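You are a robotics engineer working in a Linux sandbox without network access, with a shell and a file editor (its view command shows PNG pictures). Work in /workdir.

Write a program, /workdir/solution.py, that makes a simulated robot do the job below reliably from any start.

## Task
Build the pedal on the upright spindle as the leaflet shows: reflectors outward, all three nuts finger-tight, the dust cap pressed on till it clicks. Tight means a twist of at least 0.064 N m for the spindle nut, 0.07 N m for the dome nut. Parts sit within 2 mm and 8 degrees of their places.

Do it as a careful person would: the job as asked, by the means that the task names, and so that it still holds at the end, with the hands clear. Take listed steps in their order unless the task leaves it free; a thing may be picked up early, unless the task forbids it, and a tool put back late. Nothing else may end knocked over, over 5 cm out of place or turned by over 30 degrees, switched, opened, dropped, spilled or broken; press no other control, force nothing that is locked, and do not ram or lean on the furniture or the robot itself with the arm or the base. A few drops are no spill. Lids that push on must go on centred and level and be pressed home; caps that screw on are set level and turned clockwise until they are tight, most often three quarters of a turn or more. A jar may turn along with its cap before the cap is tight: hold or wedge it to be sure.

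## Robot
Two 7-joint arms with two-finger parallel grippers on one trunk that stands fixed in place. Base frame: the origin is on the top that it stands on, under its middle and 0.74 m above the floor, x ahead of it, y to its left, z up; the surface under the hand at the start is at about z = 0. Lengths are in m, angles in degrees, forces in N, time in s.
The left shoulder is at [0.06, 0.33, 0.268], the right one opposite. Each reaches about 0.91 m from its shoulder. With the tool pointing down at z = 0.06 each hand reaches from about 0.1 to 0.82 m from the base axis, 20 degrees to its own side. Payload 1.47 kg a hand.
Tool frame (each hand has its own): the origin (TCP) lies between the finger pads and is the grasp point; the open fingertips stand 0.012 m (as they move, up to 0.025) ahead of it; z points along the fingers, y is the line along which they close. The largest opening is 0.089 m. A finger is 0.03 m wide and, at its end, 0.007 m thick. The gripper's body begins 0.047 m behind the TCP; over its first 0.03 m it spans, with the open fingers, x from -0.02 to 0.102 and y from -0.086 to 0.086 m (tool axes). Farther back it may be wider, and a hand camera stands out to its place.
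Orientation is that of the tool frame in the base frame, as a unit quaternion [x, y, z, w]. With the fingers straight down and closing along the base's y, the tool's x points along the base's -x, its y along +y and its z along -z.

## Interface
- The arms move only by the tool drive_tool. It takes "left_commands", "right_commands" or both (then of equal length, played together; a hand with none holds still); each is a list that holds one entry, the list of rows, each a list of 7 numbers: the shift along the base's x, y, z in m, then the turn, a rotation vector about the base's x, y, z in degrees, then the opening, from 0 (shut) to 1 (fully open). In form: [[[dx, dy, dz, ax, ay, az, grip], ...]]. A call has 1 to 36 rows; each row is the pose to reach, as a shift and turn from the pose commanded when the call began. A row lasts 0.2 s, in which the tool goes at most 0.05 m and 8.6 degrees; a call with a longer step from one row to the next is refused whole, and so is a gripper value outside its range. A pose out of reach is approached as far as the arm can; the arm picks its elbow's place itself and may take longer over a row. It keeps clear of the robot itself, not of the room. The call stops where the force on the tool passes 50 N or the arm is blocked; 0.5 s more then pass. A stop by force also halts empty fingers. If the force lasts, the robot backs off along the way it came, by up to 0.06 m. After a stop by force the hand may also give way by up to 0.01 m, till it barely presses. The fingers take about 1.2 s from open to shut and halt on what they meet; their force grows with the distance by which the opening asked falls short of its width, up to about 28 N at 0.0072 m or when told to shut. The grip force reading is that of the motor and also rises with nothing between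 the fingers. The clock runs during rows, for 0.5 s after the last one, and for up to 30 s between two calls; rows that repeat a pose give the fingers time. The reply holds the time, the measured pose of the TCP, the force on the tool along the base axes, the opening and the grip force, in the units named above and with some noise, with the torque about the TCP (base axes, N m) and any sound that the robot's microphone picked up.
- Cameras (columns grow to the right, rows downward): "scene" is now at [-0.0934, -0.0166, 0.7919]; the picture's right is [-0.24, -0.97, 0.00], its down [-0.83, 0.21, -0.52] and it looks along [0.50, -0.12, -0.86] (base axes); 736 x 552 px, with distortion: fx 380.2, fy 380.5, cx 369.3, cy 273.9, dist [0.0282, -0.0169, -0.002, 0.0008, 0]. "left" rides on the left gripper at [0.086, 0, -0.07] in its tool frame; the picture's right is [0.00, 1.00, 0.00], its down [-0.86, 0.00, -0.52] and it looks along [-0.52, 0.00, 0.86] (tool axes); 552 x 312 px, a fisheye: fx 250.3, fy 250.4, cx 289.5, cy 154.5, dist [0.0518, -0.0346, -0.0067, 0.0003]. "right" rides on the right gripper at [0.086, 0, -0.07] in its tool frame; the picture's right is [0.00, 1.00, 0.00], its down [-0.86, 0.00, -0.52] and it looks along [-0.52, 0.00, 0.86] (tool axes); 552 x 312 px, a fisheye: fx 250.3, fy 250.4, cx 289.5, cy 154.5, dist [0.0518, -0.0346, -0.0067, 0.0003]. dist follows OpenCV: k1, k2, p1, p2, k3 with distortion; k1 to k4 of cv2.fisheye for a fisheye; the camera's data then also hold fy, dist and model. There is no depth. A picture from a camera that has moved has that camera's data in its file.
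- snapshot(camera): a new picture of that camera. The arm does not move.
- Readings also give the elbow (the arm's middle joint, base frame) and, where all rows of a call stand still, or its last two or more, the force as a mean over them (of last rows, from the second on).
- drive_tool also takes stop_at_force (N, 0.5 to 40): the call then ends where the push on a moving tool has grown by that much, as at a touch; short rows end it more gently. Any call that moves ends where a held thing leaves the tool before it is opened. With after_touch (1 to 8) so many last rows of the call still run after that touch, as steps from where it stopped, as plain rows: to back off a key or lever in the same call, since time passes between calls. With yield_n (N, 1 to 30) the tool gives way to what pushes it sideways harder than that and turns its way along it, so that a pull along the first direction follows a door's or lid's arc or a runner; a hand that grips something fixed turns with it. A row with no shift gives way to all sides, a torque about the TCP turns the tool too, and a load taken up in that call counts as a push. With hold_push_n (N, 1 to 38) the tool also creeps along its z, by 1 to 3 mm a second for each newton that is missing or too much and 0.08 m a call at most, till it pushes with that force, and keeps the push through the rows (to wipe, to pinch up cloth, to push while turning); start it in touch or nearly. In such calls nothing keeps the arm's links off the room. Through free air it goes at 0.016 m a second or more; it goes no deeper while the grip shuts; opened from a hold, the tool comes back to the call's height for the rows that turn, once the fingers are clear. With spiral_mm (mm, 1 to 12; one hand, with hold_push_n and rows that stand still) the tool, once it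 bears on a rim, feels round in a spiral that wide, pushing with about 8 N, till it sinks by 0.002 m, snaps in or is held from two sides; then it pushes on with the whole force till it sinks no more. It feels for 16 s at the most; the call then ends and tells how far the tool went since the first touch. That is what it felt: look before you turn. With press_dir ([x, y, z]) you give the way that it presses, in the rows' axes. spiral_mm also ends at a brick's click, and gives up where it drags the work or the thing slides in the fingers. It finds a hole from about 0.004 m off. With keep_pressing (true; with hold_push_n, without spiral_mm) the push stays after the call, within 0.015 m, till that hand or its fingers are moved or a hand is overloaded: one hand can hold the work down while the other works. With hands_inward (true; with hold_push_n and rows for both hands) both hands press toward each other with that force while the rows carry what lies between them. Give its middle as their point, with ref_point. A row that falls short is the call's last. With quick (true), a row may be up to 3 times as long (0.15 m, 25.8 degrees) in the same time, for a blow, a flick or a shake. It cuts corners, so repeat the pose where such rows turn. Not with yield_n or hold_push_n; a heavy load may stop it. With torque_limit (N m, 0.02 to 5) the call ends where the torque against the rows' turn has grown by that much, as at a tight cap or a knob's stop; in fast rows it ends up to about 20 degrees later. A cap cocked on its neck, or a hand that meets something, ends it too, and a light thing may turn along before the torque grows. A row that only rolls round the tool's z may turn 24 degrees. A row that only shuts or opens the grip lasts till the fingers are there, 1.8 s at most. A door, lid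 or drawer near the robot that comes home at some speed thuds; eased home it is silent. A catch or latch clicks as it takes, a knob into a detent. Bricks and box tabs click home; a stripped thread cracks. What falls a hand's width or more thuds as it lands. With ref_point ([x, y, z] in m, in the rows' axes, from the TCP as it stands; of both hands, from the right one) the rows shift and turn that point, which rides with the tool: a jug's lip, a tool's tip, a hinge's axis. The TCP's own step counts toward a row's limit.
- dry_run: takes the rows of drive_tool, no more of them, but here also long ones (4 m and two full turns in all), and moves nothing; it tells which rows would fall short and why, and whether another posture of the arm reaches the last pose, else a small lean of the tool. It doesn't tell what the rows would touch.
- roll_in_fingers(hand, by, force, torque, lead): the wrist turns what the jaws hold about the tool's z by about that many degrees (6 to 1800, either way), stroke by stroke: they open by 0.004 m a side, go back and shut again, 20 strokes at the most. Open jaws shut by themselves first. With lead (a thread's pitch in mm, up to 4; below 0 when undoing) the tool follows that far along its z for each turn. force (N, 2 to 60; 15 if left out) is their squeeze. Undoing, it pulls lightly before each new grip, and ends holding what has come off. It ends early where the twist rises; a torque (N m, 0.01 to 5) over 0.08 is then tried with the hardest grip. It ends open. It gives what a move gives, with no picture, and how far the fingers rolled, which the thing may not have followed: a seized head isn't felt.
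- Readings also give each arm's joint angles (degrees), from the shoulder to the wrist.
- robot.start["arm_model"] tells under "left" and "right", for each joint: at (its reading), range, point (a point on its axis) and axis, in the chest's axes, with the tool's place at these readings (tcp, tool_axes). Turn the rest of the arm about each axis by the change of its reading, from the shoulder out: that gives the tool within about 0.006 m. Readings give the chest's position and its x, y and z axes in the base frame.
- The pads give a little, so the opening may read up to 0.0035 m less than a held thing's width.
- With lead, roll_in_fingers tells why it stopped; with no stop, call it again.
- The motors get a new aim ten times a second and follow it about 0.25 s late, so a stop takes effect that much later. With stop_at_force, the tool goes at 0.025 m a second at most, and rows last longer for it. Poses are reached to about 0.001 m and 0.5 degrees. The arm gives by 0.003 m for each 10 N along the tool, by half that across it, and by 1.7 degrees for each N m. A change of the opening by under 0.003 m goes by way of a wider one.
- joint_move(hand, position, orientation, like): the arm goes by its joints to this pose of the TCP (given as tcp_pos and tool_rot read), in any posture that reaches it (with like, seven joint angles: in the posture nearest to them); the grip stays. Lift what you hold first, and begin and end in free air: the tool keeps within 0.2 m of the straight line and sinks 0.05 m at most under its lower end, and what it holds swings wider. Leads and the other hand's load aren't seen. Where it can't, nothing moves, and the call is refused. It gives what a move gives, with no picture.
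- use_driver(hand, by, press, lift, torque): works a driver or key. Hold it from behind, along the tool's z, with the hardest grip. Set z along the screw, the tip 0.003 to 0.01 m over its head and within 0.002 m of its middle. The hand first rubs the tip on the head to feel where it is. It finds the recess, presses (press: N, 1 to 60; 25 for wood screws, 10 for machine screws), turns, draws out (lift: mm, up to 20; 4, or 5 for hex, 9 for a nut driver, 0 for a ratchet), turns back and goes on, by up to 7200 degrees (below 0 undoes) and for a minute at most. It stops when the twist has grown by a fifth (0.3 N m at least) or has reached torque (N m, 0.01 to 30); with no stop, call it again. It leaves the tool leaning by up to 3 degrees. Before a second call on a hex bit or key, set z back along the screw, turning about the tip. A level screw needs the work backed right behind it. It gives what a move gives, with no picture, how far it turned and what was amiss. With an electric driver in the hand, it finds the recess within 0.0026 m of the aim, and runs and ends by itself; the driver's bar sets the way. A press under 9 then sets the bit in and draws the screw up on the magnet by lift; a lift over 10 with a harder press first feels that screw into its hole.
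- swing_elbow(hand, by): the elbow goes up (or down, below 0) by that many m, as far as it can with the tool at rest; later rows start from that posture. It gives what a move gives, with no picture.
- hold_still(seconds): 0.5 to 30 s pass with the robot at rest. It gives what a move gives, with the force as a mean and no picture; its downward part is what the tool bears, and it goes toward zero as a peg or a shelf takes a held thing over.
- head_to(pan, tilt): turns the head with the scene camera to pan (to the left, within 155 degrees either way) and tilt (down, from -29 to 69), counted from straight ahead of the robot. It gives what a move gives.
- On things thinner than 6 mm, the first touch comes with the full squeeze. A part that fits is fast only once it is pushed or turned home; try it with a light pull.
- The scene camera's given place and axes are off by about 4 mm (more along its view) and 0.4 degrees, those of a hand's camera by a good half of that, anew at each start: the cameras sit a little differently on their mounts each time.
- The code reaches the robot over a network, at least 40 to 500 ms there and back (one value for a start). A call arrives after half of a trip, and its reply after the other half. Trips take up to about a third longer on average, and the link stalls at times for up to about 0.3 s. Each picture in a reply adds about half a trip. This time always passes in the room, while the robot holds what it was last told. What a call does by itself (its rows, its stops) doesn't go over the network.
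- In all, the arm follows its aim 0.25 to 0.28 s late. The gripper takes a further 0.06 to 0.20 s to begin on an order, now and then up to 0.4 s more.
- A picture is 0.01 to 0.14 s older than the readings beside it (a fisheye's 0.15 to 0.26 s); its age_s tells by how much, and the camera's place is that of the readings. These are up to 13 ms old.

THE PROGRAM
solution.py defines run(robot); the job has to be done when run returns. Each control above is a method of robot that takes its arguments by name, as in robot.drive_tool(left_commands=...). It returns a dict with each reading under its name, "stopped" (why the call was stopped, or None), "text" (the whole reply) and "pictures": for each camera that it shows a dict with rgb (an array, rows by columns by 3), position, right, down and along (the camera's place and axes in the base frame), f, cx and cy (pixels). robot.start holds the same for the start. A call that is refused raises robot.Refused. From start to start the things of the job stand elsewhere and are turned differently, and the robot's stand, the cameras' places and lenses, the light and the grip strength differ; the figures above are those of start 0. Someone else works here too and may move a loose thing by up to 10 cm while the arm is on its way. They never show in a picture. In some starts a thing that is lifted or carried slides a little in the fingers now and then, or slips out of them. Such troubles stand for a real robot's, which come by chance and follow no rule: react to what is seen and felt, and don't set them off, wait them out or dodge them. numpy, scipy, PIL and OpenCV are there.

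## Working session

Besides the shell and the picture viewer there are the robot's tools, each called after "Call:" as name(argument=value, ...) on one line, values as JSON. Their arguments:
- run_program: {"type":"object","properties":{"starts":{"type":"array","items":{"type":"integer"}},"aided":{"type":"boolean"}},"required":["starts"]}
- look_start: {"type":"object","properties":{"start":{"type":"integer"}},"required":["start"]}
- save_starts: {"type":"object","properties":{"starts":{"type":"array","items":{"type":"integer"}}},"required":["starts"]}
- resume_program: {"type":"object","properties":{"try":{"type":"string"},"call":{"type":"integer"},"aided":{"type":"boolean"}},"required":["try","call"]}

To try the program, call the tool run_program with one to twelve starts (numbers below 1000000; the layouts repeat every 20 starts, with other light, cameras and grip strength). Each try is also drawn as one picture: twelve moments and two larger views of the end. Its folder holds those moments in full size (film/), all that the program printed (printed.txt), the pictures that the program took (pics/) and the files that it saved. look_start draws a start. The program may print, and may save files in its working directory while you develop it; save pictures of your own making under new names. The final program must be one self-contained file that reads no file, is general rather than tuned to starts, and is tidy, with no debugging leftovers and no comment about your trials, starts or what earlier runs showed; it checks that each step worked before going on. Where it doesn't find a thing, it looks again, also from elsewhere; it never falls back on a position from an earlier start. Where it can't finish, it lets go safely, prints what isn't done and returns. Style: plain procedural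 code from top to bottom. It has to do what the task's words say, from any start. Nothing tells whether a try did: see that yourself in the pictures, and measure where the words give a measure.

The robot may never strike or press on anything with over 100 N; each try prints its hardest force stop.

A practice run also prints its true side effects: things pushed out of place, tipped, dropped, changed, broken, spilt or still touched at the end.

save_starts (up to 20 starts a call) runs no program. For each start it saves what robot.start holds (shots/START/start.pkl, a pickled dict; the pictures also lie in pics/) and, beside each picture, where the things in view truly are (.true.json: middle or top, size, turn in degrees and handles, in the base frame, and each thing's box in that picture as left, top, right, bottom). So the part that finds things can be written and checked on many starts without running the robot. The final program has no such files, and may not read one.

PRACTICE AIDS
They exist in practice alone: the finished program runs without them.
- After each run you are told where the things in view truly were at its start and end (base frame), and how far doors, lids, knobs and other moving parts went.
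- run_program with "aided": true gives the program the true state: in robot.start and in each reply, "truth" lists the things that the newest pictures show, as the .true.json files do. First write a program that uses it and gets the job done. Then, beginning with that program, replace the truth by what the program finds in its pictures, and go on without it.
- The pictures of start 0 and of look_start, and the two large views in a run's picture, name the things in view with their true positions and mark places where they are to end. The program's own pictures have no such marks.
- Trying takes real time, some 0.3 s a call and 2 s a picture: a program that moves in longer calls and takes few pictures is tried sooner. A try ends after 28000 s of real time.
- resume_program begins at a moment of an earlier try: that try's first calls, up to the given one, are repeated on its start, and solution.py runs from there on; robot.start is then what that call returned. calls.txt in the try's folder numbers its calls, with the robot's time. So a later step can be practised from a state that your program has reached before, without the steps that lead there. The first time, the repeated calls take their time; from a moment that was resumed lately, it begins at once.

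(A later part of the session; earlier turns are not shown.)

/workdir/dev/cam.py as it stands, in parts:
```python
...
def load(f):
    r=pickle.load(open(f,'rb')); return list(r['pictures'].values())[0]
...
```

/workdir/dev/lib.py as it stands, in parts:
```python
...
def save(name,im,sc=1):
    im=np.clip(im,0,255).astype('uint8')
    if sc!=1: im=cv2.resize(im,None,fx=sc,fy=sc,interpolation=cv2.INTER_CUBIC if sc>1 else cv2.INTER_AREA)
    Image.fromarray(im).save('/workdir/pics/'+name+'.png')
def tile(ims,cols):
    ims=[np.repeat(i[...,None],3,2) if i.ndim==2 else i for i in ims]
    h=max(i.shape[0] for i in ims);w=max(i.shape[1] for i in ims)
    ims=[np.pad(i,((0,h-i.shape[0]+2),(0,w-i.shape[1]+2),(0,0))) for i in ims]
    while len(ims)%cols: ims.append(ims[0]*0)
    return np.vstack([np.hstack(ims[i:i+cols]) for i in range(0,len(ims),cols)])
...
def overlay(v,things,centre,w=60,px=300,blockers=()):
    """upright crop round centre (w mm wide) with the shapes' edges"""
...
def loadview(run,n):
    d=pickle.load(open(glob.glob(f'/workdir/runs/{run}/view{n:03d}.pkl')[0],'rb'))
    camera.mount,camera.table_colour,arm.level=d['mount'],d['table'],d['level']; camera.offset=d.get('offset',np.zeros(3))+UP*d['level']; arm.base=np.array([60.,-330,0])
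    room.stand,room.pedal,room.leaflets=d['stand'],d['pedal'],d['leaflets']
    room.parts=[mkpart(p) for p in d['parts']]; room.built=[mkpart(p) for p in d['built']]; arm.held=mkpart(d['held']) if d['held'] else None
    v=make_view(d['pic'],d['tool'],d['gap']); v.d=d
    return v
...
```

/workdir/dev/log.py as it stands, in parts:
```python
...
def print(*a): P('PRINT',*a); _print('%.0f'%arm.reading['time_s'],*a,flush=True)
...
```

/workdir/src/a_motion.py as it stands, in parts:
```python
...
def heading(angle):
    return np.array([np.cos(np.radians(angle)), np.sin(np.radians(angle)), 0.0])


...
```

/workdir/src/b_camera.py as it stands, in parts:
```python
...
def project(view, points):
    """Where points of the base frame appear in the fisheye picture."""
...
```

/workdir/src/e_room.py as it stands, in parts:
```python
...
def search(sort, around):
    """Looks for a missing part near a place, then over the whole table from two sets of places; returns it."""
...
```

```bash
cd /workdir && cat > dev/t100.py <<'E'
import re,glob,sys
for f in sorted(glob.glob('runs/0[23]*_start*/log.txt')):
    L=open(f).read().split('\n'); out=[]; row=''
    for l in L:
        if 'fit_dome_nut' in l or 'mend_dome_nut' in l: out.append('|')
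        m=re.search(r"torque_limit.*row (\d+) \(right hand\): the torque",l)
        if m: row='r'+m.group(1)
        m=re.search(r'stroke (\d+) .*gap ([\d.]+) true-bel \[.*?\] yaw (\S+) tilt \S+ \| barrel true-bel \[.*?\] yaw (\S+)',l)
        if m and row:
            d=(float(m.group(3))-float(m.group(4))-90+30)%60-30
            out.append('%s g%s %d (b%d)'%(row,m.group(2),d,float(m.group(4))));row=''
    if len(out)>2: print(f[5:-8],' '.join(out))
E
python3 dev/t100.py | cut -c1-260
```

```text
021_start0 | r8 g10.9 14 (b-91) r4 g12.0 11 (b-99) | r15 g11.3 18 (b-105) r3 g11.3 12 (b-112)
021_start1 | r7 g11.1 21 (b83) r3 g11.9 18 (b79) | r3 g11.2 11 (b64) r3 g11.2 11 (b65) r3 g9.3 11 (b66) | r3 g11.3 7 (b46) r3 g11.3 7 (b46) | | r3 g11.4 3 (b38) r4 g11.4 3 (b36) | r6 g11.2 19 (b37) r3 g12.2 15 (b34)
023_start15 | r7 g11.1 17 (b84) r3 g11.9 14 (b79) | | | | | |
023_start16 | r3 g12.7 13 (b-91) r3 g11.5 10 (b-100) | r5 g11.2 -30 (b-101) r11 g10.9 28 (b-105)
025_start2 | r7 g11.0 18 (b88) r14 g11.2 17 (b86) r3 g12.1 16 (b82) | r7 g11.5 18 (b81) r3 g12.6 18 (b79)
031_start3 | r6 g10.9 24 (b-99) r3 g12.5 19 (b-100) | | | | | | |
031_start5 | r8 g11.3 15 (b85) r3 g11.0 12 (b75) | r6 g11.2 23 (b72) r4 g12.4 19 (b68)
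031_start7 | r7 g11.3 14 (b-96) r5 g12.2 14 (b-99) | r3 g11.0 -12 (b-103) r7 g11.0 -15 (b-103)
033_start3 | r3 g11.0 -11 (b-91) r6 g10.9 -12 (b-92) | | | r4 g11.1 -14 (b-96) r7 g11.1 -15 (b-99)
033_start6 | | | r3 g11.4 -10 (b-96) r7 g11.0 -11 (b-98) | | | r5 g11.3 -27 (b-101) r11 g11.5 -28 (b-103)
033_start9 | r3 g11.0 -12 (b-93) r6 g11.0 -12 (b-93) | | r3 g11.2 -15 (b-95) r8 g11.5 -18 (b-97)
036_start10 | r4 g11.2 -15 (b84) r8 g11.3 -16 (b83) | r4 g11.4 -12 (b75) r8 g11.0 -13 (b74)
036_start15 | r4 g11.4 -13 (b79) r7 g11.3 -15 (b79) | | | | | | |
036_start4 | r3 g11.2 -10 (b-91) r7 g11.0 -13 (b-90) | r4 g11.2 -12 (b-99) r8 g11.2 -14 (b-100)
037_start11 | r3 g11.3 -13 (b83) r7 g11.2 -13 (b80) | r3 g11.0 -12 (b76) r7 g11.1 -14 (b74)
037_start12 | r4 g11.5 -14 (b82) r8 g11.0 -14 (b79) | r3 g11.3 -15 (b77) r8 g11.5 -17 (b74)
037_start14 | r3 g11.4 -10 (b-98) r7 g11.0 -12 (b-99) | r4 g11.4 -15 (b-107) r8 g11.2 -18 (b-107)
037_start17 | r3 g11.1 -12 (b81) r7 g11.3 -12 (b77) | r4 g11.0 -15 (b72) r8 g11.2 -18 (b73)
037_start18 | r4 g11.1 -22 (b-91) r7 g11.4 -22 (b-89) | r4 g11.2 -14 (b-94) r8 g11.2 -15 (b-98)
037_start19 | r3 g11.1 -10 (b84) r7 g11.3 -12 (b83) | r3 g10.9 -12 (b80) r7 g11.2 -14 (b79)
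037_start8 | | | | | | |
039_start10 | | r4 g11.1 -17 (b85) r3 g11.2 -13 (b87) r7 g11.1 -15 (b86) | | r3 g11.4 -11 (b79) r7 g11.4 -14 (b80)
039_start13 | r4 g11.4 -17 (b-100) r8 g11.1 -18 (b-101) |
039_start15 | r4 g11.4 -13 (b83) r8 g11.2 -16 (b83) | r3 g11.3 -12 (b78) r8 g10.8 -15 (b74)
039_start9 | | r3 g11.0 -10 (b-85) r6 g11.3 -12 (b-86) | | | r3 g11.2 -14 (b-90) r7 g11.0 -16 (b-89)
```

```bash
cd /workdir && export OMP_NUM_THREADS=1 && grep -E "seat view|close reflector" runs/041_start104/log.txt | cut -c1-120; cat dev/cv.py
```

```text
 188.1   seat view 28 large bearing THERE pedal -0.0 [0. 0.] match 1.43 tone 2.07 raised -0.5 turned 0.9 off [0.2 0.7] 
 259.9   seat view 37 barrel THERE pedal 90.1 [-0.2  0.1] match 1.11 tone 1.22 raised 0.2 turned -0.0 off [0. 0.] 
 324.0   seat view 46 small bearing THERE pedal 90.4 [-0.2 -0.3] match 0.93 tone 1.51 raised 1.8 turned -0.8 off [ 1.2 -
 343.8   seat view 48 small bearing THERE pedal 90.4 [ 0.4 -0.3] match 0.78 tone 1.69 raised 2.1 turned -4.1 off [ 0.5 -
 364.3   seat view 50 small bearing THERE pedal 90.2 [ 0.6 -0.1] match 0.91 tone 1.67 raised 2.2 turned -0.6 off [ 0.7 -
 424.9   seat view 59 washer THERE pedal 90.5 [ 0.1 -0.1] match 1.20 tone 1.63 raised 0.1 turned -1.0 off [0.5 0.5] 
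 604.0   seat view 68 spindle nut THERE pedal 90.3 [ 0.2 -0.1] match 0.92 tone 1.82 raised 0.3 turned 11.7 off [0.2 0.3]
 671.0   seat view 77 tread THERE pedal 90.7 [-0.   0.8] match 1.02 tone 2.08 raised -0.3 turned -0.1 off [0. 0.] 
 757.8   seat view 86 tread THERE pedal 90.2 [0.  1.5] match 1.07 tone 2.09 raised -0.5 turned 0.3 off [-0.1 -0.1] 
 768.4    seat view 88 tread THERE pedal 90.3 [-0.   1.4] match 0.86 tone 2.53 raised -0.1 turned -0.3 off [-0.   0.1] 
 781.3    close reflector views 91 n 3  [ 283.5 -369.8   40.5] yaw 4  tilt 0 match 1.19 
 824.4   seat view 98 reflector THERE pedal 91.7 [-0.2  1.2] match 1.17 tone 2.11 raised -0.3 turned -2.3 off [0.1 0.4] 
 836.4    seat view 100 tread THERE pedal 91.5 [-0.   1.2] match 0.98 tone 2.42 raised -0.2 turned 0.4 off [-0.3 -0.2] 
 848.2    close reflector views 103 n 3  [ 279.1 -305.8   40.5] yaw 4  tilt 0 match 1.29 
 895.0   seat view 110 reflector THERE pedal 91.4 [0.1 1.1] match 1.01 tone 0.86 raised -0.7 turned -1.2 off [0.1 0.4] 
 907.1    seat view 112 tread THERE pedal 91.4 [0.1 1.2] match 1.07 tone 1.97 raised -0.5 turned -0.5 off [-0.2  0.1] 
 917.6    seat view 115 tread THERE pedal 91.5 [0.  1.2] match 1.04 tone 2.31 raised -0.1 turned 1.5 off [-0.3 -0.1] 
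 987.8   seat view 125 end plate THERE pedal 90.8 [-0.   1.3] match 0.75 tone 1.37 raised 1.0 turned -0.1 off [0.  0.1] 
1220.2   seat view 134 dome nut THERE pedal 86.7 [0.3 0.1] match 0.00 tone 1.37 raised -1.2 turned 0.0 off [0. 0.] 
1536.9   seat view 152 dome nut THERE pedal 81.4 [-0.5  0.8] match 0.00 tone 1.37 raised -0.9 turned 0.0 off [0. 0.] 
1560.4     seat view 154 end plate THERE pedal 89.7 [-0.5  0.6] match 0.82 tone 1.60 raised 0.0 turned 0.2 off [-0.  -0.
1644.2   seat view 163 dust cap THERE pedal 89.8 [-0.6  0.9] match 0.82 tone 1.85 raised -0.6 turned 1.3 off [ 0.1 -0.3]
# cv.py cols run:n:x,y,z[:w] ...
exec(open('/workdir/dev/lib.py').read())
ims=[]
for a in sys.argv[2:]:
    r,ns,c,*w=a.split(':')
    for n in ns.split(','):
        v=loadview(r,int(n)); ims.append(overlay(v,[],eval(c),float(w[0]) if w else 160,int(os.environ.get("PX",280))))
save('pv',tile(ims,int(sys.argv[1])))
```

```bash
cd /workdir && export OMP_NUM_THREADS=1 && PX=260 python3 dev/cv.py 5 041_start104:91,92,93:283,-369,41:90 041_start104:98,99,100,101,102,110,111,112,113,114,115,116,117,154,155,163,164:348,-180,90:130
```

```text
(no output)
```

View /workdir/pics/pv.png

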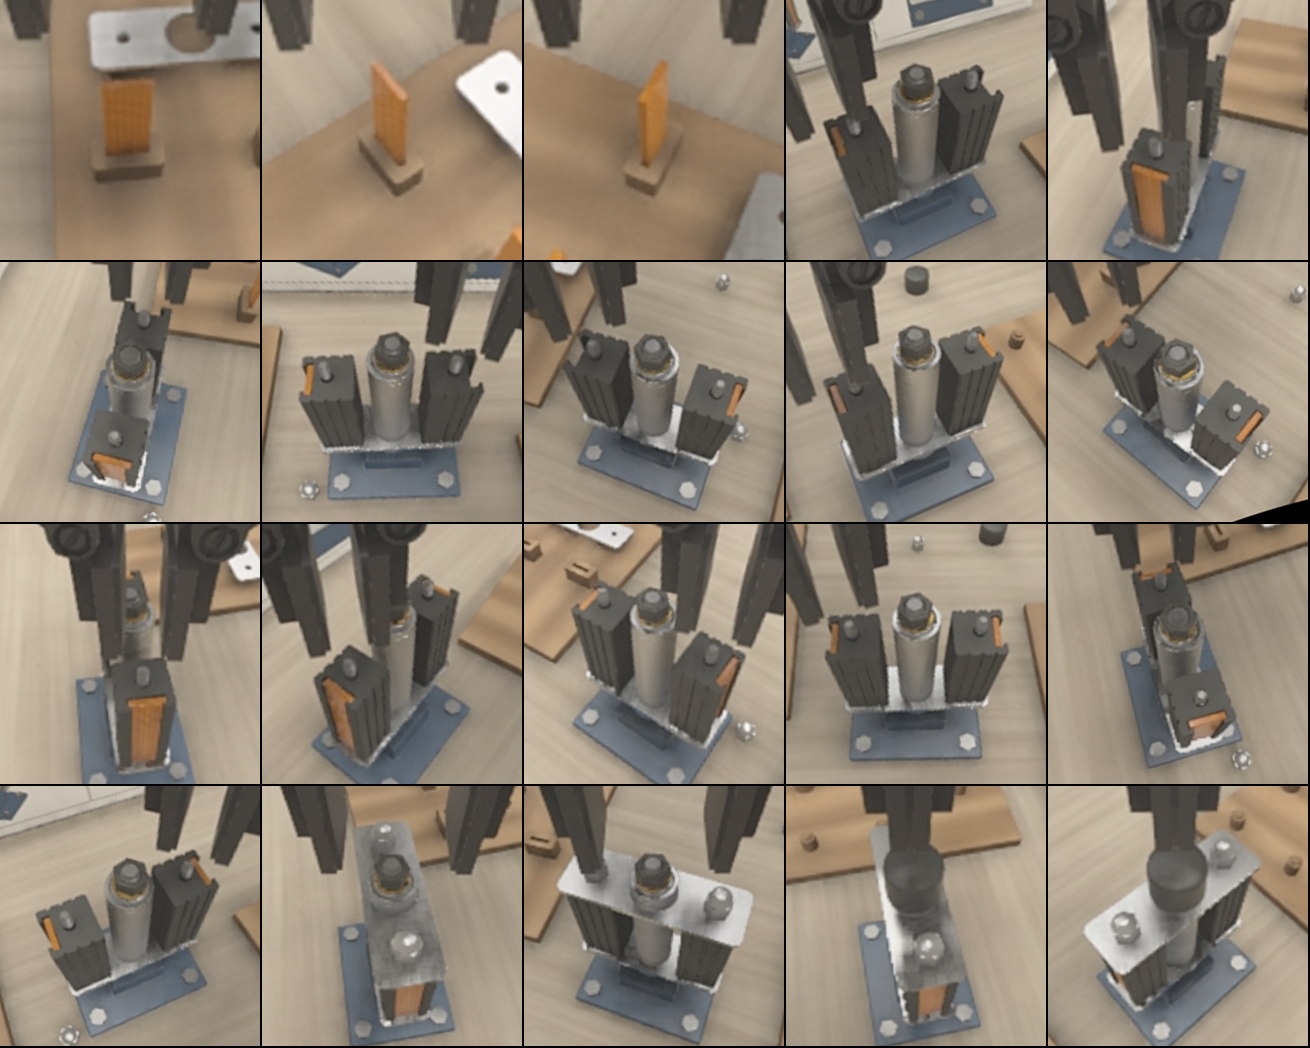

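```bash
cd /workdir && export OMP_NUM_THREADS=1 && sed -n 1,60p dev/lib.py | cut -c1-200; sed -n 1,153p src/b_camera.py
```

```text
import glob,pickle,sys,os,time
from PIL import Image
from scipy.optimize import least_squares
exec(''.join(open(f).read() for f in sorted(glob.glob('/workdir/src/*.py'))))
def save(name,im,sc=1):
    im=np.clip(im,0,255).astype('uint8')
    if sc!=1: im=cv2.resize(im,None,fx=sc,fy=sc,interpolation=cv2.INTER_CUBIC if sc>1 else cv2.INTER_AREA)
    Image.fromarray(im).save('/workdir/pics/'+name+'.png')
def tile(ims,cols):
    ims=[np.repeat(i[...,None],3,2) if i.ndim==2 else i for i in ims]
    h=max(i.shape[0] for i in ims);w=max(i.shape[1] for i in ims)
    ims=[np.pad(i,((0,h-i.shape[0]+2),(0,w-i.shape[1]+2),(0,0))) for i in ims]
    while len(ims)%cols: ims.append(ims[0]*0)
    return np.vstack([np.hstack(ims[i:i+cols]) for i in range(0,len(ims),cols)])
import json
def dataset(s,n=None):
    d=pickle.load(open(glob.glob(f'/workdir/runs/01[56]_start{s}/survey.pkl')[0],'rb'))
    camera.table_colour=None; camera.mount=np.eye(4); camera.offset=np.zeros(3)
    if 'arm' in globals(): arm.base=np.array([60.,-330,0])
    V=[make_view(*o) for o in d['pics'][:n]]
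    learn_table_colour(V[:15])
    for v in V[15:]: develop(v)
    T={}
    for c in('scene','left','right'):
        for t in json.load(open(f'/workdir/shots/{s}/pics/000_{c}.true.json'))['things']: T[(t['name'],tuple(np.round(t['centre'],2)))]=t
    for t in d['truth']: T[(t['name'],tuple(np.round(t['centre'],2)))]=t
    return V,list(T.values())
def overlay(v,things,centre,w=60,px=300,blockers=()):
    """upright crop round centre (w mm wide) with the shapes' edges"""
    c=eye(v); d=np.array(centre,float)-c; D=np.linalg.norm(d); d/=D
    r=np.cross(d,[0,0,1]); r/=np.linalg.norm(r); u=np.cross(r,d)
    s=np.linspace(-w/2,w/2,px)
    im=sample(np.float32(v.rgb),project(v,np.array(centre)+s[None,:,None]*r-s[:,None,None]*u),cv2.INTER_CUBIC)
    im=np.ascontiguousarray(((im.clip(0,255)/255.)**0.7*255).astype('uint8'))
    for shape,pose in things:
        n,_,_,o=seen_edges(v,shape,pose,blockers)
        q=apply(pose,shape.edges[n,0])-c; q=q*(D/(q@d))[:,None]
        for a,b,oo in zip((q@r/w+.5)*(px-1),(.5-q@u/w)*(px-1),o): cv2.circle(im,(int(a*16),int(b*16)),13,(255,0,0) if oo else (0,255,0),-1,cv2.LINE_AA,4)
    return im.astype(float)
def rv(P): return Rotation.from_matrix(P[:3,:3]).as_rotvec(degrees=True)
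def subshape(shape,test):
    return SimpleNamespace(edges=shape.edges[test(*shape.edges[:,0].T)],solids=shape.solids)
def dims(V,shape,P,test,c=(0,0,0),iso=False,usez=True,reaches=(2.5,2,1.5,1.2),blockers=()):
    sub=subshape(shape,test); out=[0]
    ext=np.ptp(sub.edges[:,0],axis=0)
    def placed(a,b,z):
        if iso: b=a*ext[1]/ext[0]
        out[0]=(ext[0]+a,ext[1]+b,z*usez)
        return P@shift(*c)@shift(z=z*usez)@np.diag([1+a/ext[0],1+b/ext[1],1,1])@shift(*-np.array(c))
    fit(V,sub,placed,[9,9,9],reaches,blockers); return out[0]
def mkpart(d):
    k=KINDS[d['kind']]; return SimpleNamespace(**{'match':1,**d,'kind':k,'rest':k.rests[d['rest']]})
def loadview(run,n):
    d=pickle.load(open(glob.glob(f'/workdir/runs/{run}/view{n:03d}.pkl')[0],'rb'))
    camera.mount,camera.table_colour,arm.level=d['mount'],d['table'],d['level']; camera.offset=d.get('offset',np.zeros(3))+UP*d['level']; arm.base=np.array([60.,-330,0])
    room.stand,room.pedal,room.leaflets=d['stand'],d['pedal'],d['leaflets']
    room.parts=[mkpart(p) for p in d['parts']]; room.built=[mkpart(p) for p in d['built']]; arm.held=mkpart(d['held']) if d['held'] else None
    v=make_view(d['pic'],d['tool'],d['gap']); v.d=d
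    return v
np.set_printoptions(linewidth=220,suppress=True,precision=2)


# ---------------------------------------------------------------- the hand's shape

def tip_length(opening):
    """How far the fingertips stand ahead of the TCP."""
    return 25.0 - (opening - 18.0) ** 2 / 390


def hand_boxes(opening):
    """Boxes (x range, y range, z range) round the fingers, knuckles, body, camera and wrist, in the tool frame."""
    half, tip = opening / 2, tip_length(opening)
    boxes = []
    for side in (-1, 1):
        boxes += [((-16, 16), (side * half, side * (half + 7)), (tip - 40, tip)),
                  ((-8, 8), (side * half, side * (half + 14)), (tip - 40, tip - 13)),
                  ((-18, 18), (side * half, side * (half + 26)), (tip - 52, tip - 34)),
                  ((-18, 18), (side * half, side * (half * 0.65 + 58)), (-60, tip - 52))]
    return boxes + [((-21, 38), (-52, 52), (-77, -47)), ((-38, 38), (-52, 52), (-150, -77)),
                    ((38, 102), (-22, 22), (-110, -55)), ((-62, -38), (-30, 30), (-130, -85)),
                    ((-55, 55), (-55, 55), (-300, -150))]


def box_points(box, step):
    """Points on a box's faces."""
    axes = [np.linspace(low, high, int(abs(high - low) / step) + 2) for low, high in box]
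    points = np.stack(np.meshgrid(*axes), -1).reshape(-1, 3)
    return points[np.isclose(points[..., None], box).any((1, 2))]


@lru_cache
def hand_points(opening):
    """Points all over the hand; those behind the fingers stand out a little, to be safe."""
    boxes = hand_boxes(opening)
    fingers = [box_points(box, 4) for box in boxes if box[2][1] > -5]
    return np.vstack(fingers + [box_points(box, 8) + 4 * UP for box in boxes if box[2][1] <= -5])


# ---------------------------------------------------------------- the hand's camera

# mount and offset correct the camera's given place, in its own frame and in the base frame.
camera = SimpleNamespace(mount=np.eye(4), offset=np.zeros(3), table_colour=None)


def make_view(picture, tool, opening):
    """A picture with its camera's place as given, and the pose and opening of the hand that took it."""
    pose = shift(*np.array(picture["position"]) * 1000 - camera.offset)
    axes = np.array([picture["right"], picture["down"], picture["along"]]).T
    pose[:3, :3] = Rotation.from_matrix(axes).as_matrix()
    view = SimpleNamespace(rgb=picture["rgb"], pose=pose, tool=tool, opening=opening, dist=picture["dist"],
                           focal=np.array([picture["f"], picture["fy"]]),
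                           centre=np.array([picture["cx"], picture["cy"]]))
    develop(view)
    return view


def develop(view):
    view.open_sight = open_sight(view)
    view.colour = colour_against_table(view)
    view.light = light_and_tint(view)
    view.grain = edge_directions(view)


def look():
    """A view from where the hand is, once it has come to rest."""
    drive([arm.aim])
    return make_view(ask("snapshot", camera="right")["pictures"]["right"], measured(), gap())


def eye(view):
    return (view.pose @ camera.mount)[:3, 3]


def project(view, points):
    """Where points of the base frame appear in the fisheye picture."""
    pose = view.pose @ camera.mount
    local = (points - pose[:3, 3]) @ pose[:3, :3]
    off_axis = np.maximum(np.hypot(local[..., 0], local[..., 1]), 1e-9)
    angle = np.minimum(np.arctan2(off_axis, local[..., 2]), 1.3)
    k, square = view.dist, angle * angle
    radius = angle * (1 + square * (k[0] + square * (k[1] + square * (k[2] + square * k[3]))))
    return local[..., :2] * (radius / off_axis)[..., None] * view.focal + view.centre


def sample(image, pixels, method=cv2.INTER_LINEAR):
    """The image's values at an array of pixels of any shape; zero outside of it."""
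    count = pixels.size // 2
    padded = np.zeros((count // 256 + 1, 256, 2), np.float32)
    padded.reshape(-1, 2)[:count] = pixels.reshape(-1, 2)
    values = cv2.remap(image, padded, None, method).reshape(-1, *image.shape[2:])
    return values[:count].reshape(*pixels.shape[:-1], *image.shape[2:])


def open_sight(view):
    """1 for the pixels that show the room, 0 for the lens's rim and the fingers."""
    mask = np.zeros(view.rgb.shape[:2], np.uint8)
    cv2.circle(mask, tuple(map(int, view.centre)), int(view.focal[0] * 1.06), 1, -1)
    mask[:2] = mask[-2:] = mask[:, :2] = mask[:, -2:] = 0
    fingers = np.zeros_like(mask)
    for box in hand_boxes(view.opening)[:8]:
        outline = cv2.convexHull(np.round(project(view, apply(view.tool, box_points(box, 12)))).astype(np.int32))
        cv2.fillConvexPoly(fingers, outline, 1)
    margin = 3 if camera.mount[:3, 3].any() else 17
    return (mask * (1 - cv2.dilate(fingers, np.ones((margin, margin), np.uint8)))).astype(np.float32)


def colour_against_table(view):
    """Lightness, warmth and greenness of each pixel, as logarithms that are zero on the bare table."""
    red, green, blue = np.log(cv2.GaussianBlur(np.float32(view.rgb), (0, 0), 0.6) + 4).transpose(2, 0, 1)
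    colour = np.stack([green, red - blue, green - (red + blue) / 2], -1)
    lit = colour[(view.open_sight > 0) & (green > 4.3)]
    if camera.table_colour is None:
        return colour
    table = lit[np.abs(lit[:, 1] - camera.table_colour[1]) < 0.05]
    lightness = np.median(table[:, 0]) if len(table) > 5000 else camera.table_colour[0]
    return colour - np.float32([lightness, *camera.table_colour[1:]])


def learn_table_colour(views):
    """The commonest colour at table height is the table's."""
    spots = plane((100, -600), (450, 100), 5, 0)
    seen = np.vstack([sample(view.colour, project(view, spots))[sample(view.open_sight, project(view, spots)) > 0.99]
                      for view in views])
    counts, edges = np.histogram(seen[:, 1], np.arange(-0.5, 1.5, 0.02))
    commonest = edges[np.argmax(ndimage.gaussian_filter1d(counts, 1))] + 0.01
    camera.table_colour = np.median(seen[np.abs(seen[:, 1] - commonest) < 0.05], axis=0)
    for view in views:
        develop(view)


def light_and_tint(view):
    """Linear brightness, and two tints that are zero on the table whether it is lit or shaded."""
    red, green, blue = ((np.float32(view.rgb) / 150) ** 2.2).transpose(2, 0, 1)
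    warmth = 0.25 if camera.table_colour is None else camera.table_colour[1]
    red, blue = red * np.exp(-1.1 * warmth), blue * np.exp(1.1 * warmth)
    channels = [(red + 2 * green + blue) / 4, 1.3 * (red - blue), green - (red + blue) / 2]
    return cv2.GaussianBlur(np.stack(channels, -1).astype(np.float32), (0, 0), 0.5)


def edge_directions(view):
    """The direction of the edge at each pixel as a doubled angle, of length 1 on a clear edge."""
    smooth = cv2.GaussianBlur(view.light, (0, 0), 0.6)
    gain = 68 / (smooth[..., :1] + 0.02) ** 0.55
    across, down = (cv2.Sobel(smooth, cv2.CV_32F, *order) / 8 * gain for order in ((1, 0), (0, 1)))
    doubled = np.stack([(across ** 2 - down ** 2).sum(-1), (2 * across * down).sum(-1)], -1)
    strength = (across ** 2 + down ** 2).sum(-1, keepdims=True)
    rivals = cv2.GaussianBlur(strength, (0, 0), 1.5)[..., None]
    return 1.5 * doubled / (strength + rivals + 12) * view.open_sight[..., None]


def plane(low, high, step, z):
    xs, ys = np.arange(low[0], high[0], step), np.arange(low[1], high[1], step)
    return np.stack(np.broadcast_arrays(xs[:, None], ys[None, :], float(z)), -1)
```

```bash
cd /workdir && export OMP_NUM_THREADS=1 && cat > dev/t101.py <<'E'
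exec(open('/workdir/dev/lib.py').read())
R={104:[(283,-369,4),(279,-305,4)],105:[(280,-317,0),(280,-253,0)],107:[(283,-329,7),(276,-265,7)],110:[(274,-310,-1),(275,-246,-1)],111:[(279,-333,15),(262,-271,15)],113:[(277,-335,-3),(280,-271,-3)]}
front=[];back=[]
for s,rs in R.items():
    L=[]
    for f in sorted(glob.glob(f'runs/041_start{s}/view*.pkl')):
        d=pickle.load(open(f,'rb')); e=np.array(d['pic']['position'])*1000
        for x,y,a in rs:
            if not any(p['kind']=='reflector' and np.hypot(*(p['pose'][:2,3]-[x,y]))<5 for p in d['parts']): continue
            w=e-[x,y,45]; D=np.linalg.norm(w)
            if -w@np.array(d['pic']['along'])/D<0.9: continue
            L.append((w@heading(a)/D**3,int(f[-7:-4]),(x,y,45)))
    L.sort()
    for lst,(sc,n,c) in((back,L[0]),(front,L[-1])):
        lst.append(overlay(loadview(f'041_start{s}',n),[],c,70,220))
save('pv',tile(back+front,6))
E
python3 dev/t101.py
```

```text
(no output)
```

View /workdir/pics/pv.png

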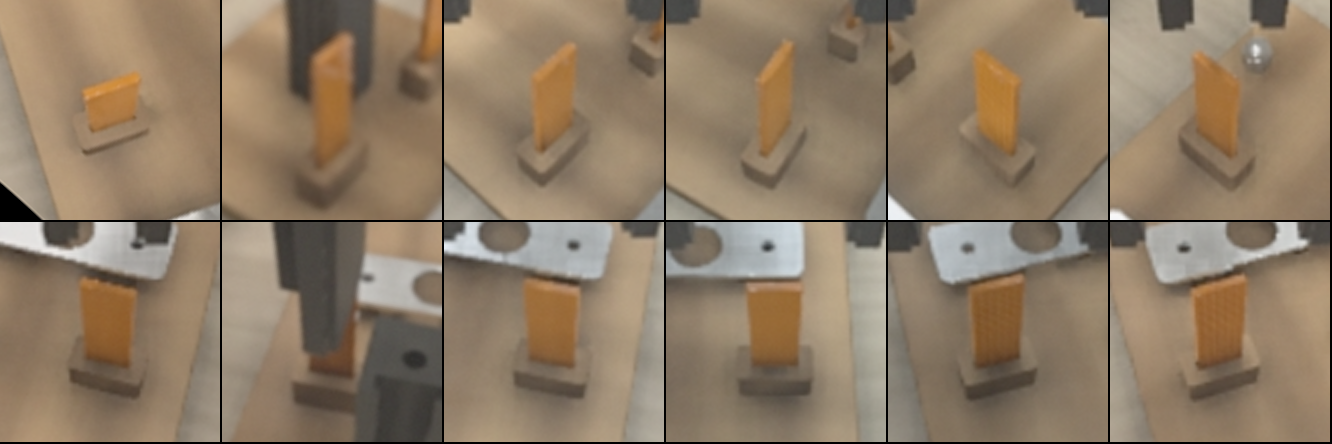

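```bash
cd /workdir && export OMP_NUM_THREADS=1 && cat > dev/t102.py <<'E'
exec(open('/workdir/dev/lib.py').read())
# (x,y,yaw) of both reflectors at the end
R={104:[(347,-142,90),(348,-217,91)],105:[(249,-166,91),(247,-92,92)],106:[(298,-93,91),(299,-168,92)],107:[(298,-92,89),(299,-167,91)],108:[(348,-167,91),(349,-92,88)],109:[(348,-341,-90),(348,-417,86)],110:[(248,-118,90),(248,-42,89)],111:[(347,-94,90),(349,-169,89)],112:[(348,-143,-90),(349,-217,-89)],113:[(249,-93,89),(248,-167,88)]}
front=[];back=[]
for s,rs in R.items():
    L=[[],[]]; my=np.mean([r[1] for r in rs])
    for f in sorted(glob.glob(f'runs/041_start{s}/view*.pkl')):
        d=pickle.load(open(f,'rb')); e=np.array(d['pic']['position'])*1000
        if sum(p['kind']=='reflector' for p in d['built'])<2 or d['held']: continue
        for i,(x,y,a) in enumerate(rs):
            w=e-[x,y,85]; D=np.linalg.norm(w)
            if -w@np.array(d['pic']['along'])/D<0.8: continue
            L[i].append((w[1]*np.sign(y-my)/D**3,int(f[-7:-4]),(x,y,85)))
    for i,(x,y,a) in enumerate(rs):
        sc,n,c=max(L[i]); 
        (front if a*(y-my)>0 else back).append((sc,s,n,overlay(loadview(f'041_start{s}',n),[],c,60,220)))
back.sort(key=lambda t:-t[0]); front.sort(key=lambda t:-t[0])
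print([t[:3] for t in back[:6]],[t[:3] for t in front[:6]])
save('pv',tile([t[3] for t in back[:6]+front[:6]],6))
E
python3 dev/t102.py
```

```text
[(np.float64(3.966167880501672e-05), 107, 143), (np.float64(1.5152255823691412e-05), 109, 119), (np.float64(1.3328443301448023e-05), 109, 152), (np.float64(1.3201076509225297e-05), 106, 120), (np.float64(1.2920806906648786e-05), 110, 125), (np.float64(1.250152686378714e-05), 113, 129)] [(np.float64(5.1020525290828904e-05), 113, 150), (np.float64(4.201824512254798e-05), 104, 138), (np.float64(3.6879791089781726e-05), 111, 170), (np.float64(2.3258750091837912e-05), 110, 189), (np.float64(1.5082581744409568e-05), 112, 133), (np.float64(1.5078353714786192e-05), 107, 127)]
```

View /workdir/pics/pv.png

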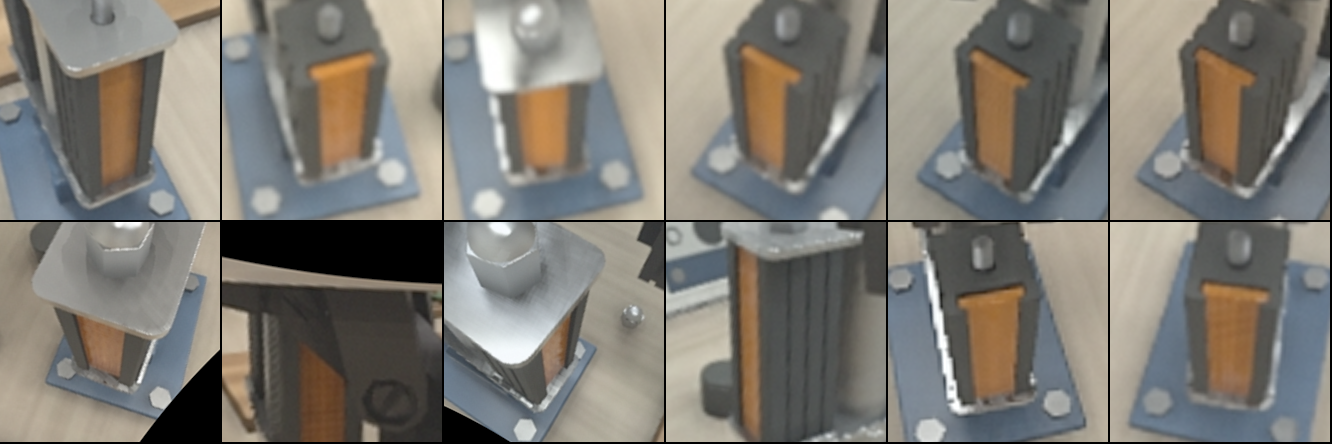

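```bash
cd /workdir && export OMP_NUM_THREADS=1 && ls -t pics | tr '\n' ' '; cat > dev/t103.py <<'E'
exec(open('/workdir/dev/lib.py').read())
ims=[]
for s,n,c in [(107,143,(299,-167,80)),(113,129,(248,-167,80)),(110,125,(248,-118,80)),(104,138,(347,-142,80)),(104,99,(347,-142,80)),(110,189,(248,-42,80))]:
    v=loadview(f'041_start{s}',n); u=project(v,np.array(c,float)).astype(int)
    im=np.pad(v.rgb,((60,60),(60,60),(0,0)))[u[1]:u[1]+120,u[0]+15:u[0]+105].astype(float)
    ims.append(cv2.resize((im/255)**0.8*330,None,fx=4,fy=4,interpolation=cv2.INTER_CUBIC))
save('pv',tile(ims,3))
E
python3 dev/t103.py; grep -n -i "reflector" src/c_shapes.py
```

```text
pv.png pv2.png a.png a1.png a0.png t47.png t45.png t40.png t38.png t37.png t36.png t33.png t32.png t31.png t.png m.png all1.png all0.png tread1.png barrel.png b.png sc16.png sc12.png sc8.png sc4.png sc0.png 109:REFLECTOR = make_shape([block(3, 16, 0, 61)])
121:HOLDERS = {"reflector": make_shape([block(12, 26, BOARD_TOP, LEDGE_TOP, chamfer=2)], [(HOLDER_SLOT, 1)]),
```

View /workdir/pics/pv.png

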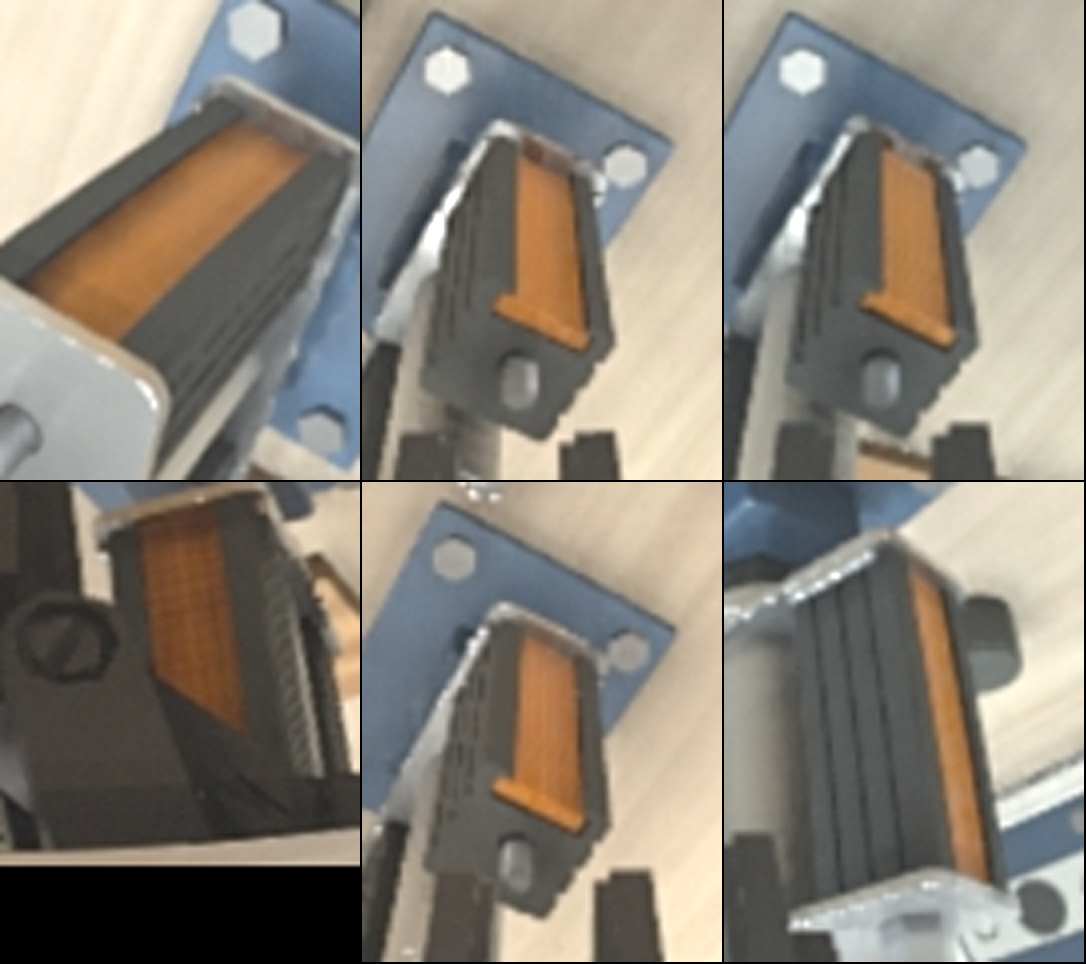

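```bash
cd /workdir && cat src/e_room.py
```

```text
# ---------------------------------------------------------------- what is in the way

MAP_LOW, MAP_HIGH = np.array([-100, -900]), np.array([800, 500])
MAP_SIZE = ((MAP_HIGH - MAP_LOW) / MAP_STEP).astype(int)
MARGINS = (0, 2, 4, 6, 10, 14)


def cells(points):
    """The height maps' cells under the points, as an index."""
    return tuple(np.round((points[..., :2] - MAP_LOW) / MAP_STEP).astype(int).clip(0, MAP_SIZE - 1).T)


def widened(heights, margin):
    size = 2 * int(margin / MAP_STEP) + 1
    return cv2.dilate(heights, cv2.getStructuringElement(cv2.MORPH_ELLIPSE, (size, size)))


def known_things(without=None):
    return ([(STAND, room.stand)] + [(LEAFLET, pose) for pose in room.leaflets] + built_things()
            + [(shape, pose) for shape, pose, owner in room.holders if owner is not without]
            + [(part.kind.shape, part.pose) for part in room.parts if part is not without])


def heights_of(things):
    """A map of how high the things stand over each cell."""
    heights = np.zeros(MAP_SIZE, np.float32)
    for shape, pose in things:
        rows, columns = cells(apply(pose, shape.corners))
        low, high = np.array([rows.min(), columns.min()]).clip(1) - 1, np.minimum([rows.max() + 2, columns.max() + 2], MAP_SIZE)
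        spots = plane(MAP_LOW + low * MAP_STEP, MAP_LOW + high * MAP_STEP, MAP_STEP, 0)
        window = heights[low[0]:high[0], low[1]:high[1]]
        for planes in solids_at(shape, pose):
            slope = np.where(np.abs(planes[:, 2]) < 1e-6, 1e-6, planes[:, 2])
            crossing = -(spots @ planes[:, :3].T + planes[:, 3] - np.hypot(planes[:, 0], planes[:, 1])) / slope
            top, bottom = crossing[..., slope > 0].min(-1), crossing[..., slope < 0].max(-1)
            np.maximum(window, np.where(top >= bottom, top, 0), out=window)
    return heights


def map_boards(views):
    """The boards are of a warmer wood than the table. Other kits' are thicker, and the wide ones hold tall, thin things."""
    colour, _ = colour_map(views, MAP_LOW, MAP_HIGH, BOARD_TOP - 1)
    warm = cv2.morphologyEx(np.uint8(colour[..., 1] > 0.12), cv2.MORPH_OPEN, np.ones((7, 7), np.uint8))
    heights = np.zeros(MAP_SIZE, np.float32)
    for outline in cv2.findContours(warm, cv2.RETR_EXTERNAL, cv2.CHAIN_APPROX_SIMPLE)[0]:
        board = cv2.fillConvexPoly(np.zeros_like(warm), cv2.convexHull(outline), 1)
        inside = cv2.distanceTransform(board, cv2.DIST_L2, 3) * MAP_STEP
        if any(board[cells(pose[:3, 3])] for _, pose, _ in room.holders):
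            np.maximum(heights, BOARD_TOP * board, out=heights)
        elif inside.max() > 15:
            np.maximum(heights, np.minimum(25 * board + 4 * inside * (inside.max() > 62), 130), out=heights)
    return heights


def map_clutter(views):
    """How high unknown things may stand: up to where no view sees the wood through them, with little overhang."""
    evidence = []
    for view in views:
        known = np.zeros(view.open_sight.shape, np.uint8)
        for shape, pose in known_things():
            pixels = project(view, apply(pose, shape.edges[:, 0]))
            if sample(view.open_sight, pixels).any():
                cv2.fillConvexPoly(known, cv2.convexHull(np.round(pixels).astype(np.int32)), 1)
        telling = view.open_sight * (1 - cv2.dilate(known, np.ones((5, 5), np.uint8)))
        evidence.append(np.stack([telling, telling * ~is_wood(view.colour)], -1))
    spots = np.float32(plane(MAP_LOW, MAP_HIGH, 2 * MAP_STEP, 0))
    heights = np.zeros(spots.shape[:2], np.float32)
    maybe = footing = np.ones(heights.shape, bool)
    for z in range(4, 200, 8):
        points = spots[maybe] + np.float32(UP * z)
        telling, against = sum(sample(image, project(view, points)) for view, image in zip(views, evidence)).T
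        heights[maybe] = np.where((telling > 1.5) & (against > 0.85 * telling), z + 6, heights[maybe])
        if z == 28:
            footing = widened(heights, 8) > 0
        if z >= 28:
            maybe = footing & (widened(heights, 4) > z - 30)
    return np.kron(heights, np.ones((2, 2), np.float32))


def load_points(opening):
    """Points all over the hand and what it holds, in the tool frame."""
    points = hand_points(round(opening))
    if arm.held:
        points = np.vstack([points, apply(arm.held.in_hand, arm.held.kind.shape.edges[:, 0])])
    return points


def obstacles(without=None):
    """Height maps of the known and of the unknown things, widened by each of the margins."""
    known = np.maximum(room.boards, heights_of(known_things(without)))
    return [[widened(heights, margin) for margin in MARGINS] for heights in (known, room.clutter)]


def clearances(maps, points):
    """By how many of the margins the points clear the known and the unknown things; 0 where they meet them."""
    under = cells(points)
    return [sum(bool(np.all(points[:, 2] > heights[under] + 0.4)) for heights in stack) for stack in maps]


def lift_needed(maps, pose, opening):
    points = apply(pose, load_points(opening))
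    under = cells(points)
    return max(0.0, np.max(np.maximum(maps[0][-1][under], maps[1][-1][under]) + (20 if arm.held else 12) - points[:, 2]))


def hover(maps, pose, opening):
    """The pose, raised till the hand is well clear of everything."""
    return shift(z=lift_needed(maps, pose, opening)) @ pose


def route(maps, goal, other_way=False, straighten=False):
    """Up, across at a height that clears everything, and down to the goal; a load rises only as its way asks.

    The hand may straighten for the way across.
    """
    height = (min if arm.held else max)(arm.aim[2, 3], goal[2, 3])
    start, end = (shift(z=height - pose[2, 3]) @ pose for pose in (arm.aim, goal))
    first, last = (hand_pose(pose[:3, 3], hand_yaw(pose)) if straighten else pose for pose in (start, end))
    across = way_across(first, last, other_way)
    across = [start] + (through(start, [first, *across, end]) if straighten else across)
    needs = [lift_needed(maps, pose, grip_gap()) for pose in across]
    lifts = np.maximum.accumulate(ndimage.maximum_filter1d(needs, 5 if arm.held else 2 * len(needs)))
    return through(arm.aim, [shift(z=lift) @ pose for lift, pose in zip(lifts, across)] + [goal])


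def grip_gap():
    return gap() if arm.held else arm.opening


def route_choices(goal):
    """The kinds of route worth trying; there are several near the wrist's limits or where the hand leans far."""
    near_limit = abs(wrist_roll_at(goal)) > 125
    leaning = max(abs(hand_lean(pose)) for pose in (arm.aim, goal)) > 25
    return list(product(range(1 + near_limit), range(1 + leaning)))


def proven_route(maps, goal):
    """A route to the goal that the arm can follow, or None."""
    for choice in route_choices(goal):
        poses = route(maps, goal, *choice)
        some = poses[::-int(np.ceil(len(poses) / MAX_ROWS))][::-1]
        reply = ask("dry_run", right_commands=[rows_for(arm.aim, some, [arm.opening] * len(some))])
        if "right hand would fall short" not in reply:
            return poses
    return None


def follow(poses):
    """Drives along a route, and tidies the posture before the hand sinks; returns why it stopped, or None."""
    sinks = 1 + max(range(len(poses)), key=lambda k: (round(poses[k][2, 3]), k))
    stop = drive(poses[:sinks])
    if not stop:
        tidy_posture()
    return stop or drive(poses[sinks:])


def travel(goal):
    maps = obstacles()
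    doubtful = len(route_choices(goal)) > 1
    stop = follow(doubtful and proven_route(maps, goal) or route(maps, goal))
    if stop == FELL_SHORT:
        tidy_posture()
        stop = follow(proven_route(maps, goal) or route(maps, goal))
    if stop:
        raise Trouble(stop)


def is_alike(pose, other):
    return np.linalg.norm(pose[:3, 3] - other[:3, 3]) < 16 and np.linalg.norm(turn_between(pose, other)) < 10


def limit_cost(pose):
    """Grows near the ends of the wrist's range, and where the arm would have to fold up against its own base."""
    from_base = np.hypot(*(apply(pose, [-22, 0, -150]) - arm.base)[:2])
    return max(0.0, abs(wrist_roll_at(pose)) - 150) / 6 + max(0.0, 180 - 0.18 * pose[2, 3] - from_base) / 3


def wrist_cost(pose):
    """Grows with the wrist's way to the pose, and steeply near the ends of its range."""
    return abs(wrist_roll_at(pose) - arm.reading["right_joint angles"][6]) / 180 + limit_cost(pose)


# ---------------------------------------------------------------- looking round

SURVEY = [(400, -150, -15), (400, 50, 0), (220, 50, 0), (230, -130, 0), (240, -150, 180), (240, 50, 180), (420, 50, 180),
          (420, -150, 180), (420, -350, 180), (280, -340, 180), (250, -550, 180), (420, -550, 180), (400, -350, 30),
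          (400, -550, 10), (230, -550, 0)]
SECOND_SURVEY = [(330, -450, 90), (480, -250, 90), (330, -250, -90), (480, -50, -90), (330, -50, 90), (180, -50, -90),
                 (330, 130, -90), (480, 130, 0), (180, -480, 90), (480, -450, -90)]
SEARCH_LOW, SEARCH_HIGH = np.array([-30, -700]), np.array([600, 220])
KIT_REACH = 370.0


def views_from_above(places):
    """Views from a height that clears everything on the table."""
    views = []
    for x, y, yaw in places:
        rise(max(0.0, FREE_HEIGHT - arm.aim[2, 3]))
        drive(way_across(arm.aim, hand_pose([x, y, FREE_HEIGHT], yaw)))
        views.append(look())
    return views


def views_round_stand():
    """Near views from all sides, with the hand leaning to and fro."""
    views = []
    first = bearing(room.stand[:3, 3] - arm.base) + 30
    for k in range(6):
        yaw = first + 60 * k
        point = room.stand[:3, 3] + UP * (175, 210)[k % 2] + heading(yaw + 90) * (30, -30, 0)[k % 3]
        lean = (-12, 18)[k % 2]
        with suppress(Trouble):
            travel(hover(obstacles(), hand_pose(point + heading(yaw) * 1.5 * lean, yaw, lean), arm.opening))
        views.append(look())
    return views


def survey():
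    """Finds the stand, calibrates the camera on it, and maps the parts and all else on the table."""
    room.boards = room.clutter = np.zeros(MAP_SIZE, np.float32)
    views = views_from_above(SURVEY)
    learn_table_colour(views)
    room.first_views = list(views)
    room.stand = find_stand(views, SEARCH_LOW, SEARCH_HIGH)
    if room.stand is None:
        views += views_from_above(SECOND_SURVEY)
        room.stand = find_stand(views, SEARCH_LOW, SEARCH_HIGH)
    if room.stand is None:
        raise Missing("the stand with the spindle was not found")
    room.leaflets = find_leaflets(views, np.array([100, -1100]), np.array([800, 700]))
    views += views_round_stand()
    room.pedal = room.stand = calibrate(views, room.stand)
    find_parts(views, SEARCH_LOW, SEARCH_HIGH, KINDS.values())
    for part in room.parts:
        if part.rest.holder and abs(part.pose[2, 3] - part.rest.holder) < 1:
            room.holders.append((HOLDERS.get(part.kind.name, PEG), shift(z=-part.pose[2, 3]) @ part.pose, part))
    room.boards, room.clutter = map_boards(views), map_clutter(views)
    for view in room.first_views:
        del view.light, view.grain


def views_of(point, count, height):
    """Views of a point from several sides, with the hand at least that height over it."""
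    maps = obstacles()
    hiding = [planes for shape, pose in known_things() if distance_to(solids_at(shape, pose), np.array([point]))[0] > 4
              for planes in solids_at(shape, pose)]
    options = []
    for yaw, (back, lean) in product(range(0, 360, 20), ((0, 0), (35, 0), (-30, 15), (40, -15))):
        pose = hover(maps, hand_pose(point + UP * height - heading(yaw) * back, yaw, lean), grip_gap())
        load = solids_at(arm.held.kind.shape, pose @ arm.held.in_hand) if arm.held else []
        hidden = hidden_by(hiding + load, np.array([point]), apply(pose, [86, 0, -70]))[0]
        options.append(((pose[2, 3] - point[2]) / 50 + 4 * hidden + abs(back) / 70, pose))
    views = []
    for _ in range(count + 14):
        if len(views) == count or not options:
            break
        pose = options.pop(int(np.argmin([cost + wrist_cost(pose) for cost, pose in options])))[1]
        if proven_route(maps, pose):
            travel(pose)
            views.append(look())
        near = 55 if views and is_alike(views[-1].tool, pose) else 5
        options = [(cost + (abs(wrap(hand_yaw(other) - hand_yaw(pose))) < near) * (5 if near > 5 else 0.5), other)
                   for cost, other in options]
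    if not views:
        straighten_up()
        raise Trouble("the hand finds no place to look from")
    return views


def round_stand(reach):
    """Marks the spots of the searched area within that reach of the spindle."""
    return np.linalg.norm(plane(SEARCH_LOW, SEARCH_HIGH, MAP_STEP, 0) - room.stand[:3, 3], axis=-1) < reach


def is_still_there(part, views, changed):
    """Whether the views show the part where it was; less is asked where nothing seems to have changed."""
    middle = middle_of(part)
    cell = ((middle[:2] - SEARCH_LOW) / MAP_STEP).astype(int).clip(0, np.array(changed.shape) - 1)
    match = match_of(nearest_views(views, middle, 7), part.kind, part.pose)
    return match > (0.6 if changed[tuple(cell)] else 0.3) * min(part.match, 1)


def take_stock():
    """Finds the loose parts anew after they may have moved, first of all where something has changed."""
    set_opening(FULL_OPENING)
    views = views_from_above(SURVEY)
    changed = changes_between(views, room.first_views, SEARCH_LOW, SEARCH_HIGH)
    room.parts = [part for part in room.parts if is_still_there(part, views, changed)]
    for within in (changed, round_stand(KIT_REACH)):
        find_parts(views, SEARCH_LOW, SEARCH_HIGH, KINDS.values(), within)
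    clutter, in_pedals_shade = map_clutter(views), widened(heights_of([(STAND, room.stand)]), 50) > 0
    room.clutter = np.where(in_pedals_shade, np.minimum(clutter, room.clutter), clutter)


def search(sort, around):
    """Looks for a missing part near a place, then over the whole table from two sets of places; returns it."""
    before = list(room.parts)
    for attempt in range(around is None, 3):
        if attempt == 0:
            find_parts(views_of(np.array([*around[:2], 10.0]), 5, 190), around[:2] - 150, around[:2] + 150, [sort])
        elif attempt == 1:
            take_stock()
        else:
            find_parts(views_from_above(SECOND_SURVEY), SEARCH_LOW, SEARCH_HIGH, [sort], round_stand(KIT_REACH + 100))
        for part in room.parts:
            if part.kind is sort and not any(part is old for old in before):
                return part
    raise Missing(f"no {sort.name} was found")


def is_on_table(sort, least=0.0):
    """Whether all parts of that sort that aren't built lie on the table, each with at least that match."""
    if count_missing(sort):
        take_stock()
        for part in [part for part in room.parts if part.kind is sort and part.match < SURE]:
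            if not look_closely(part):
                forget(part)
    return not count_missing(sort) and all(part.match >= least for part in room.parts if part.kind is sort)
```

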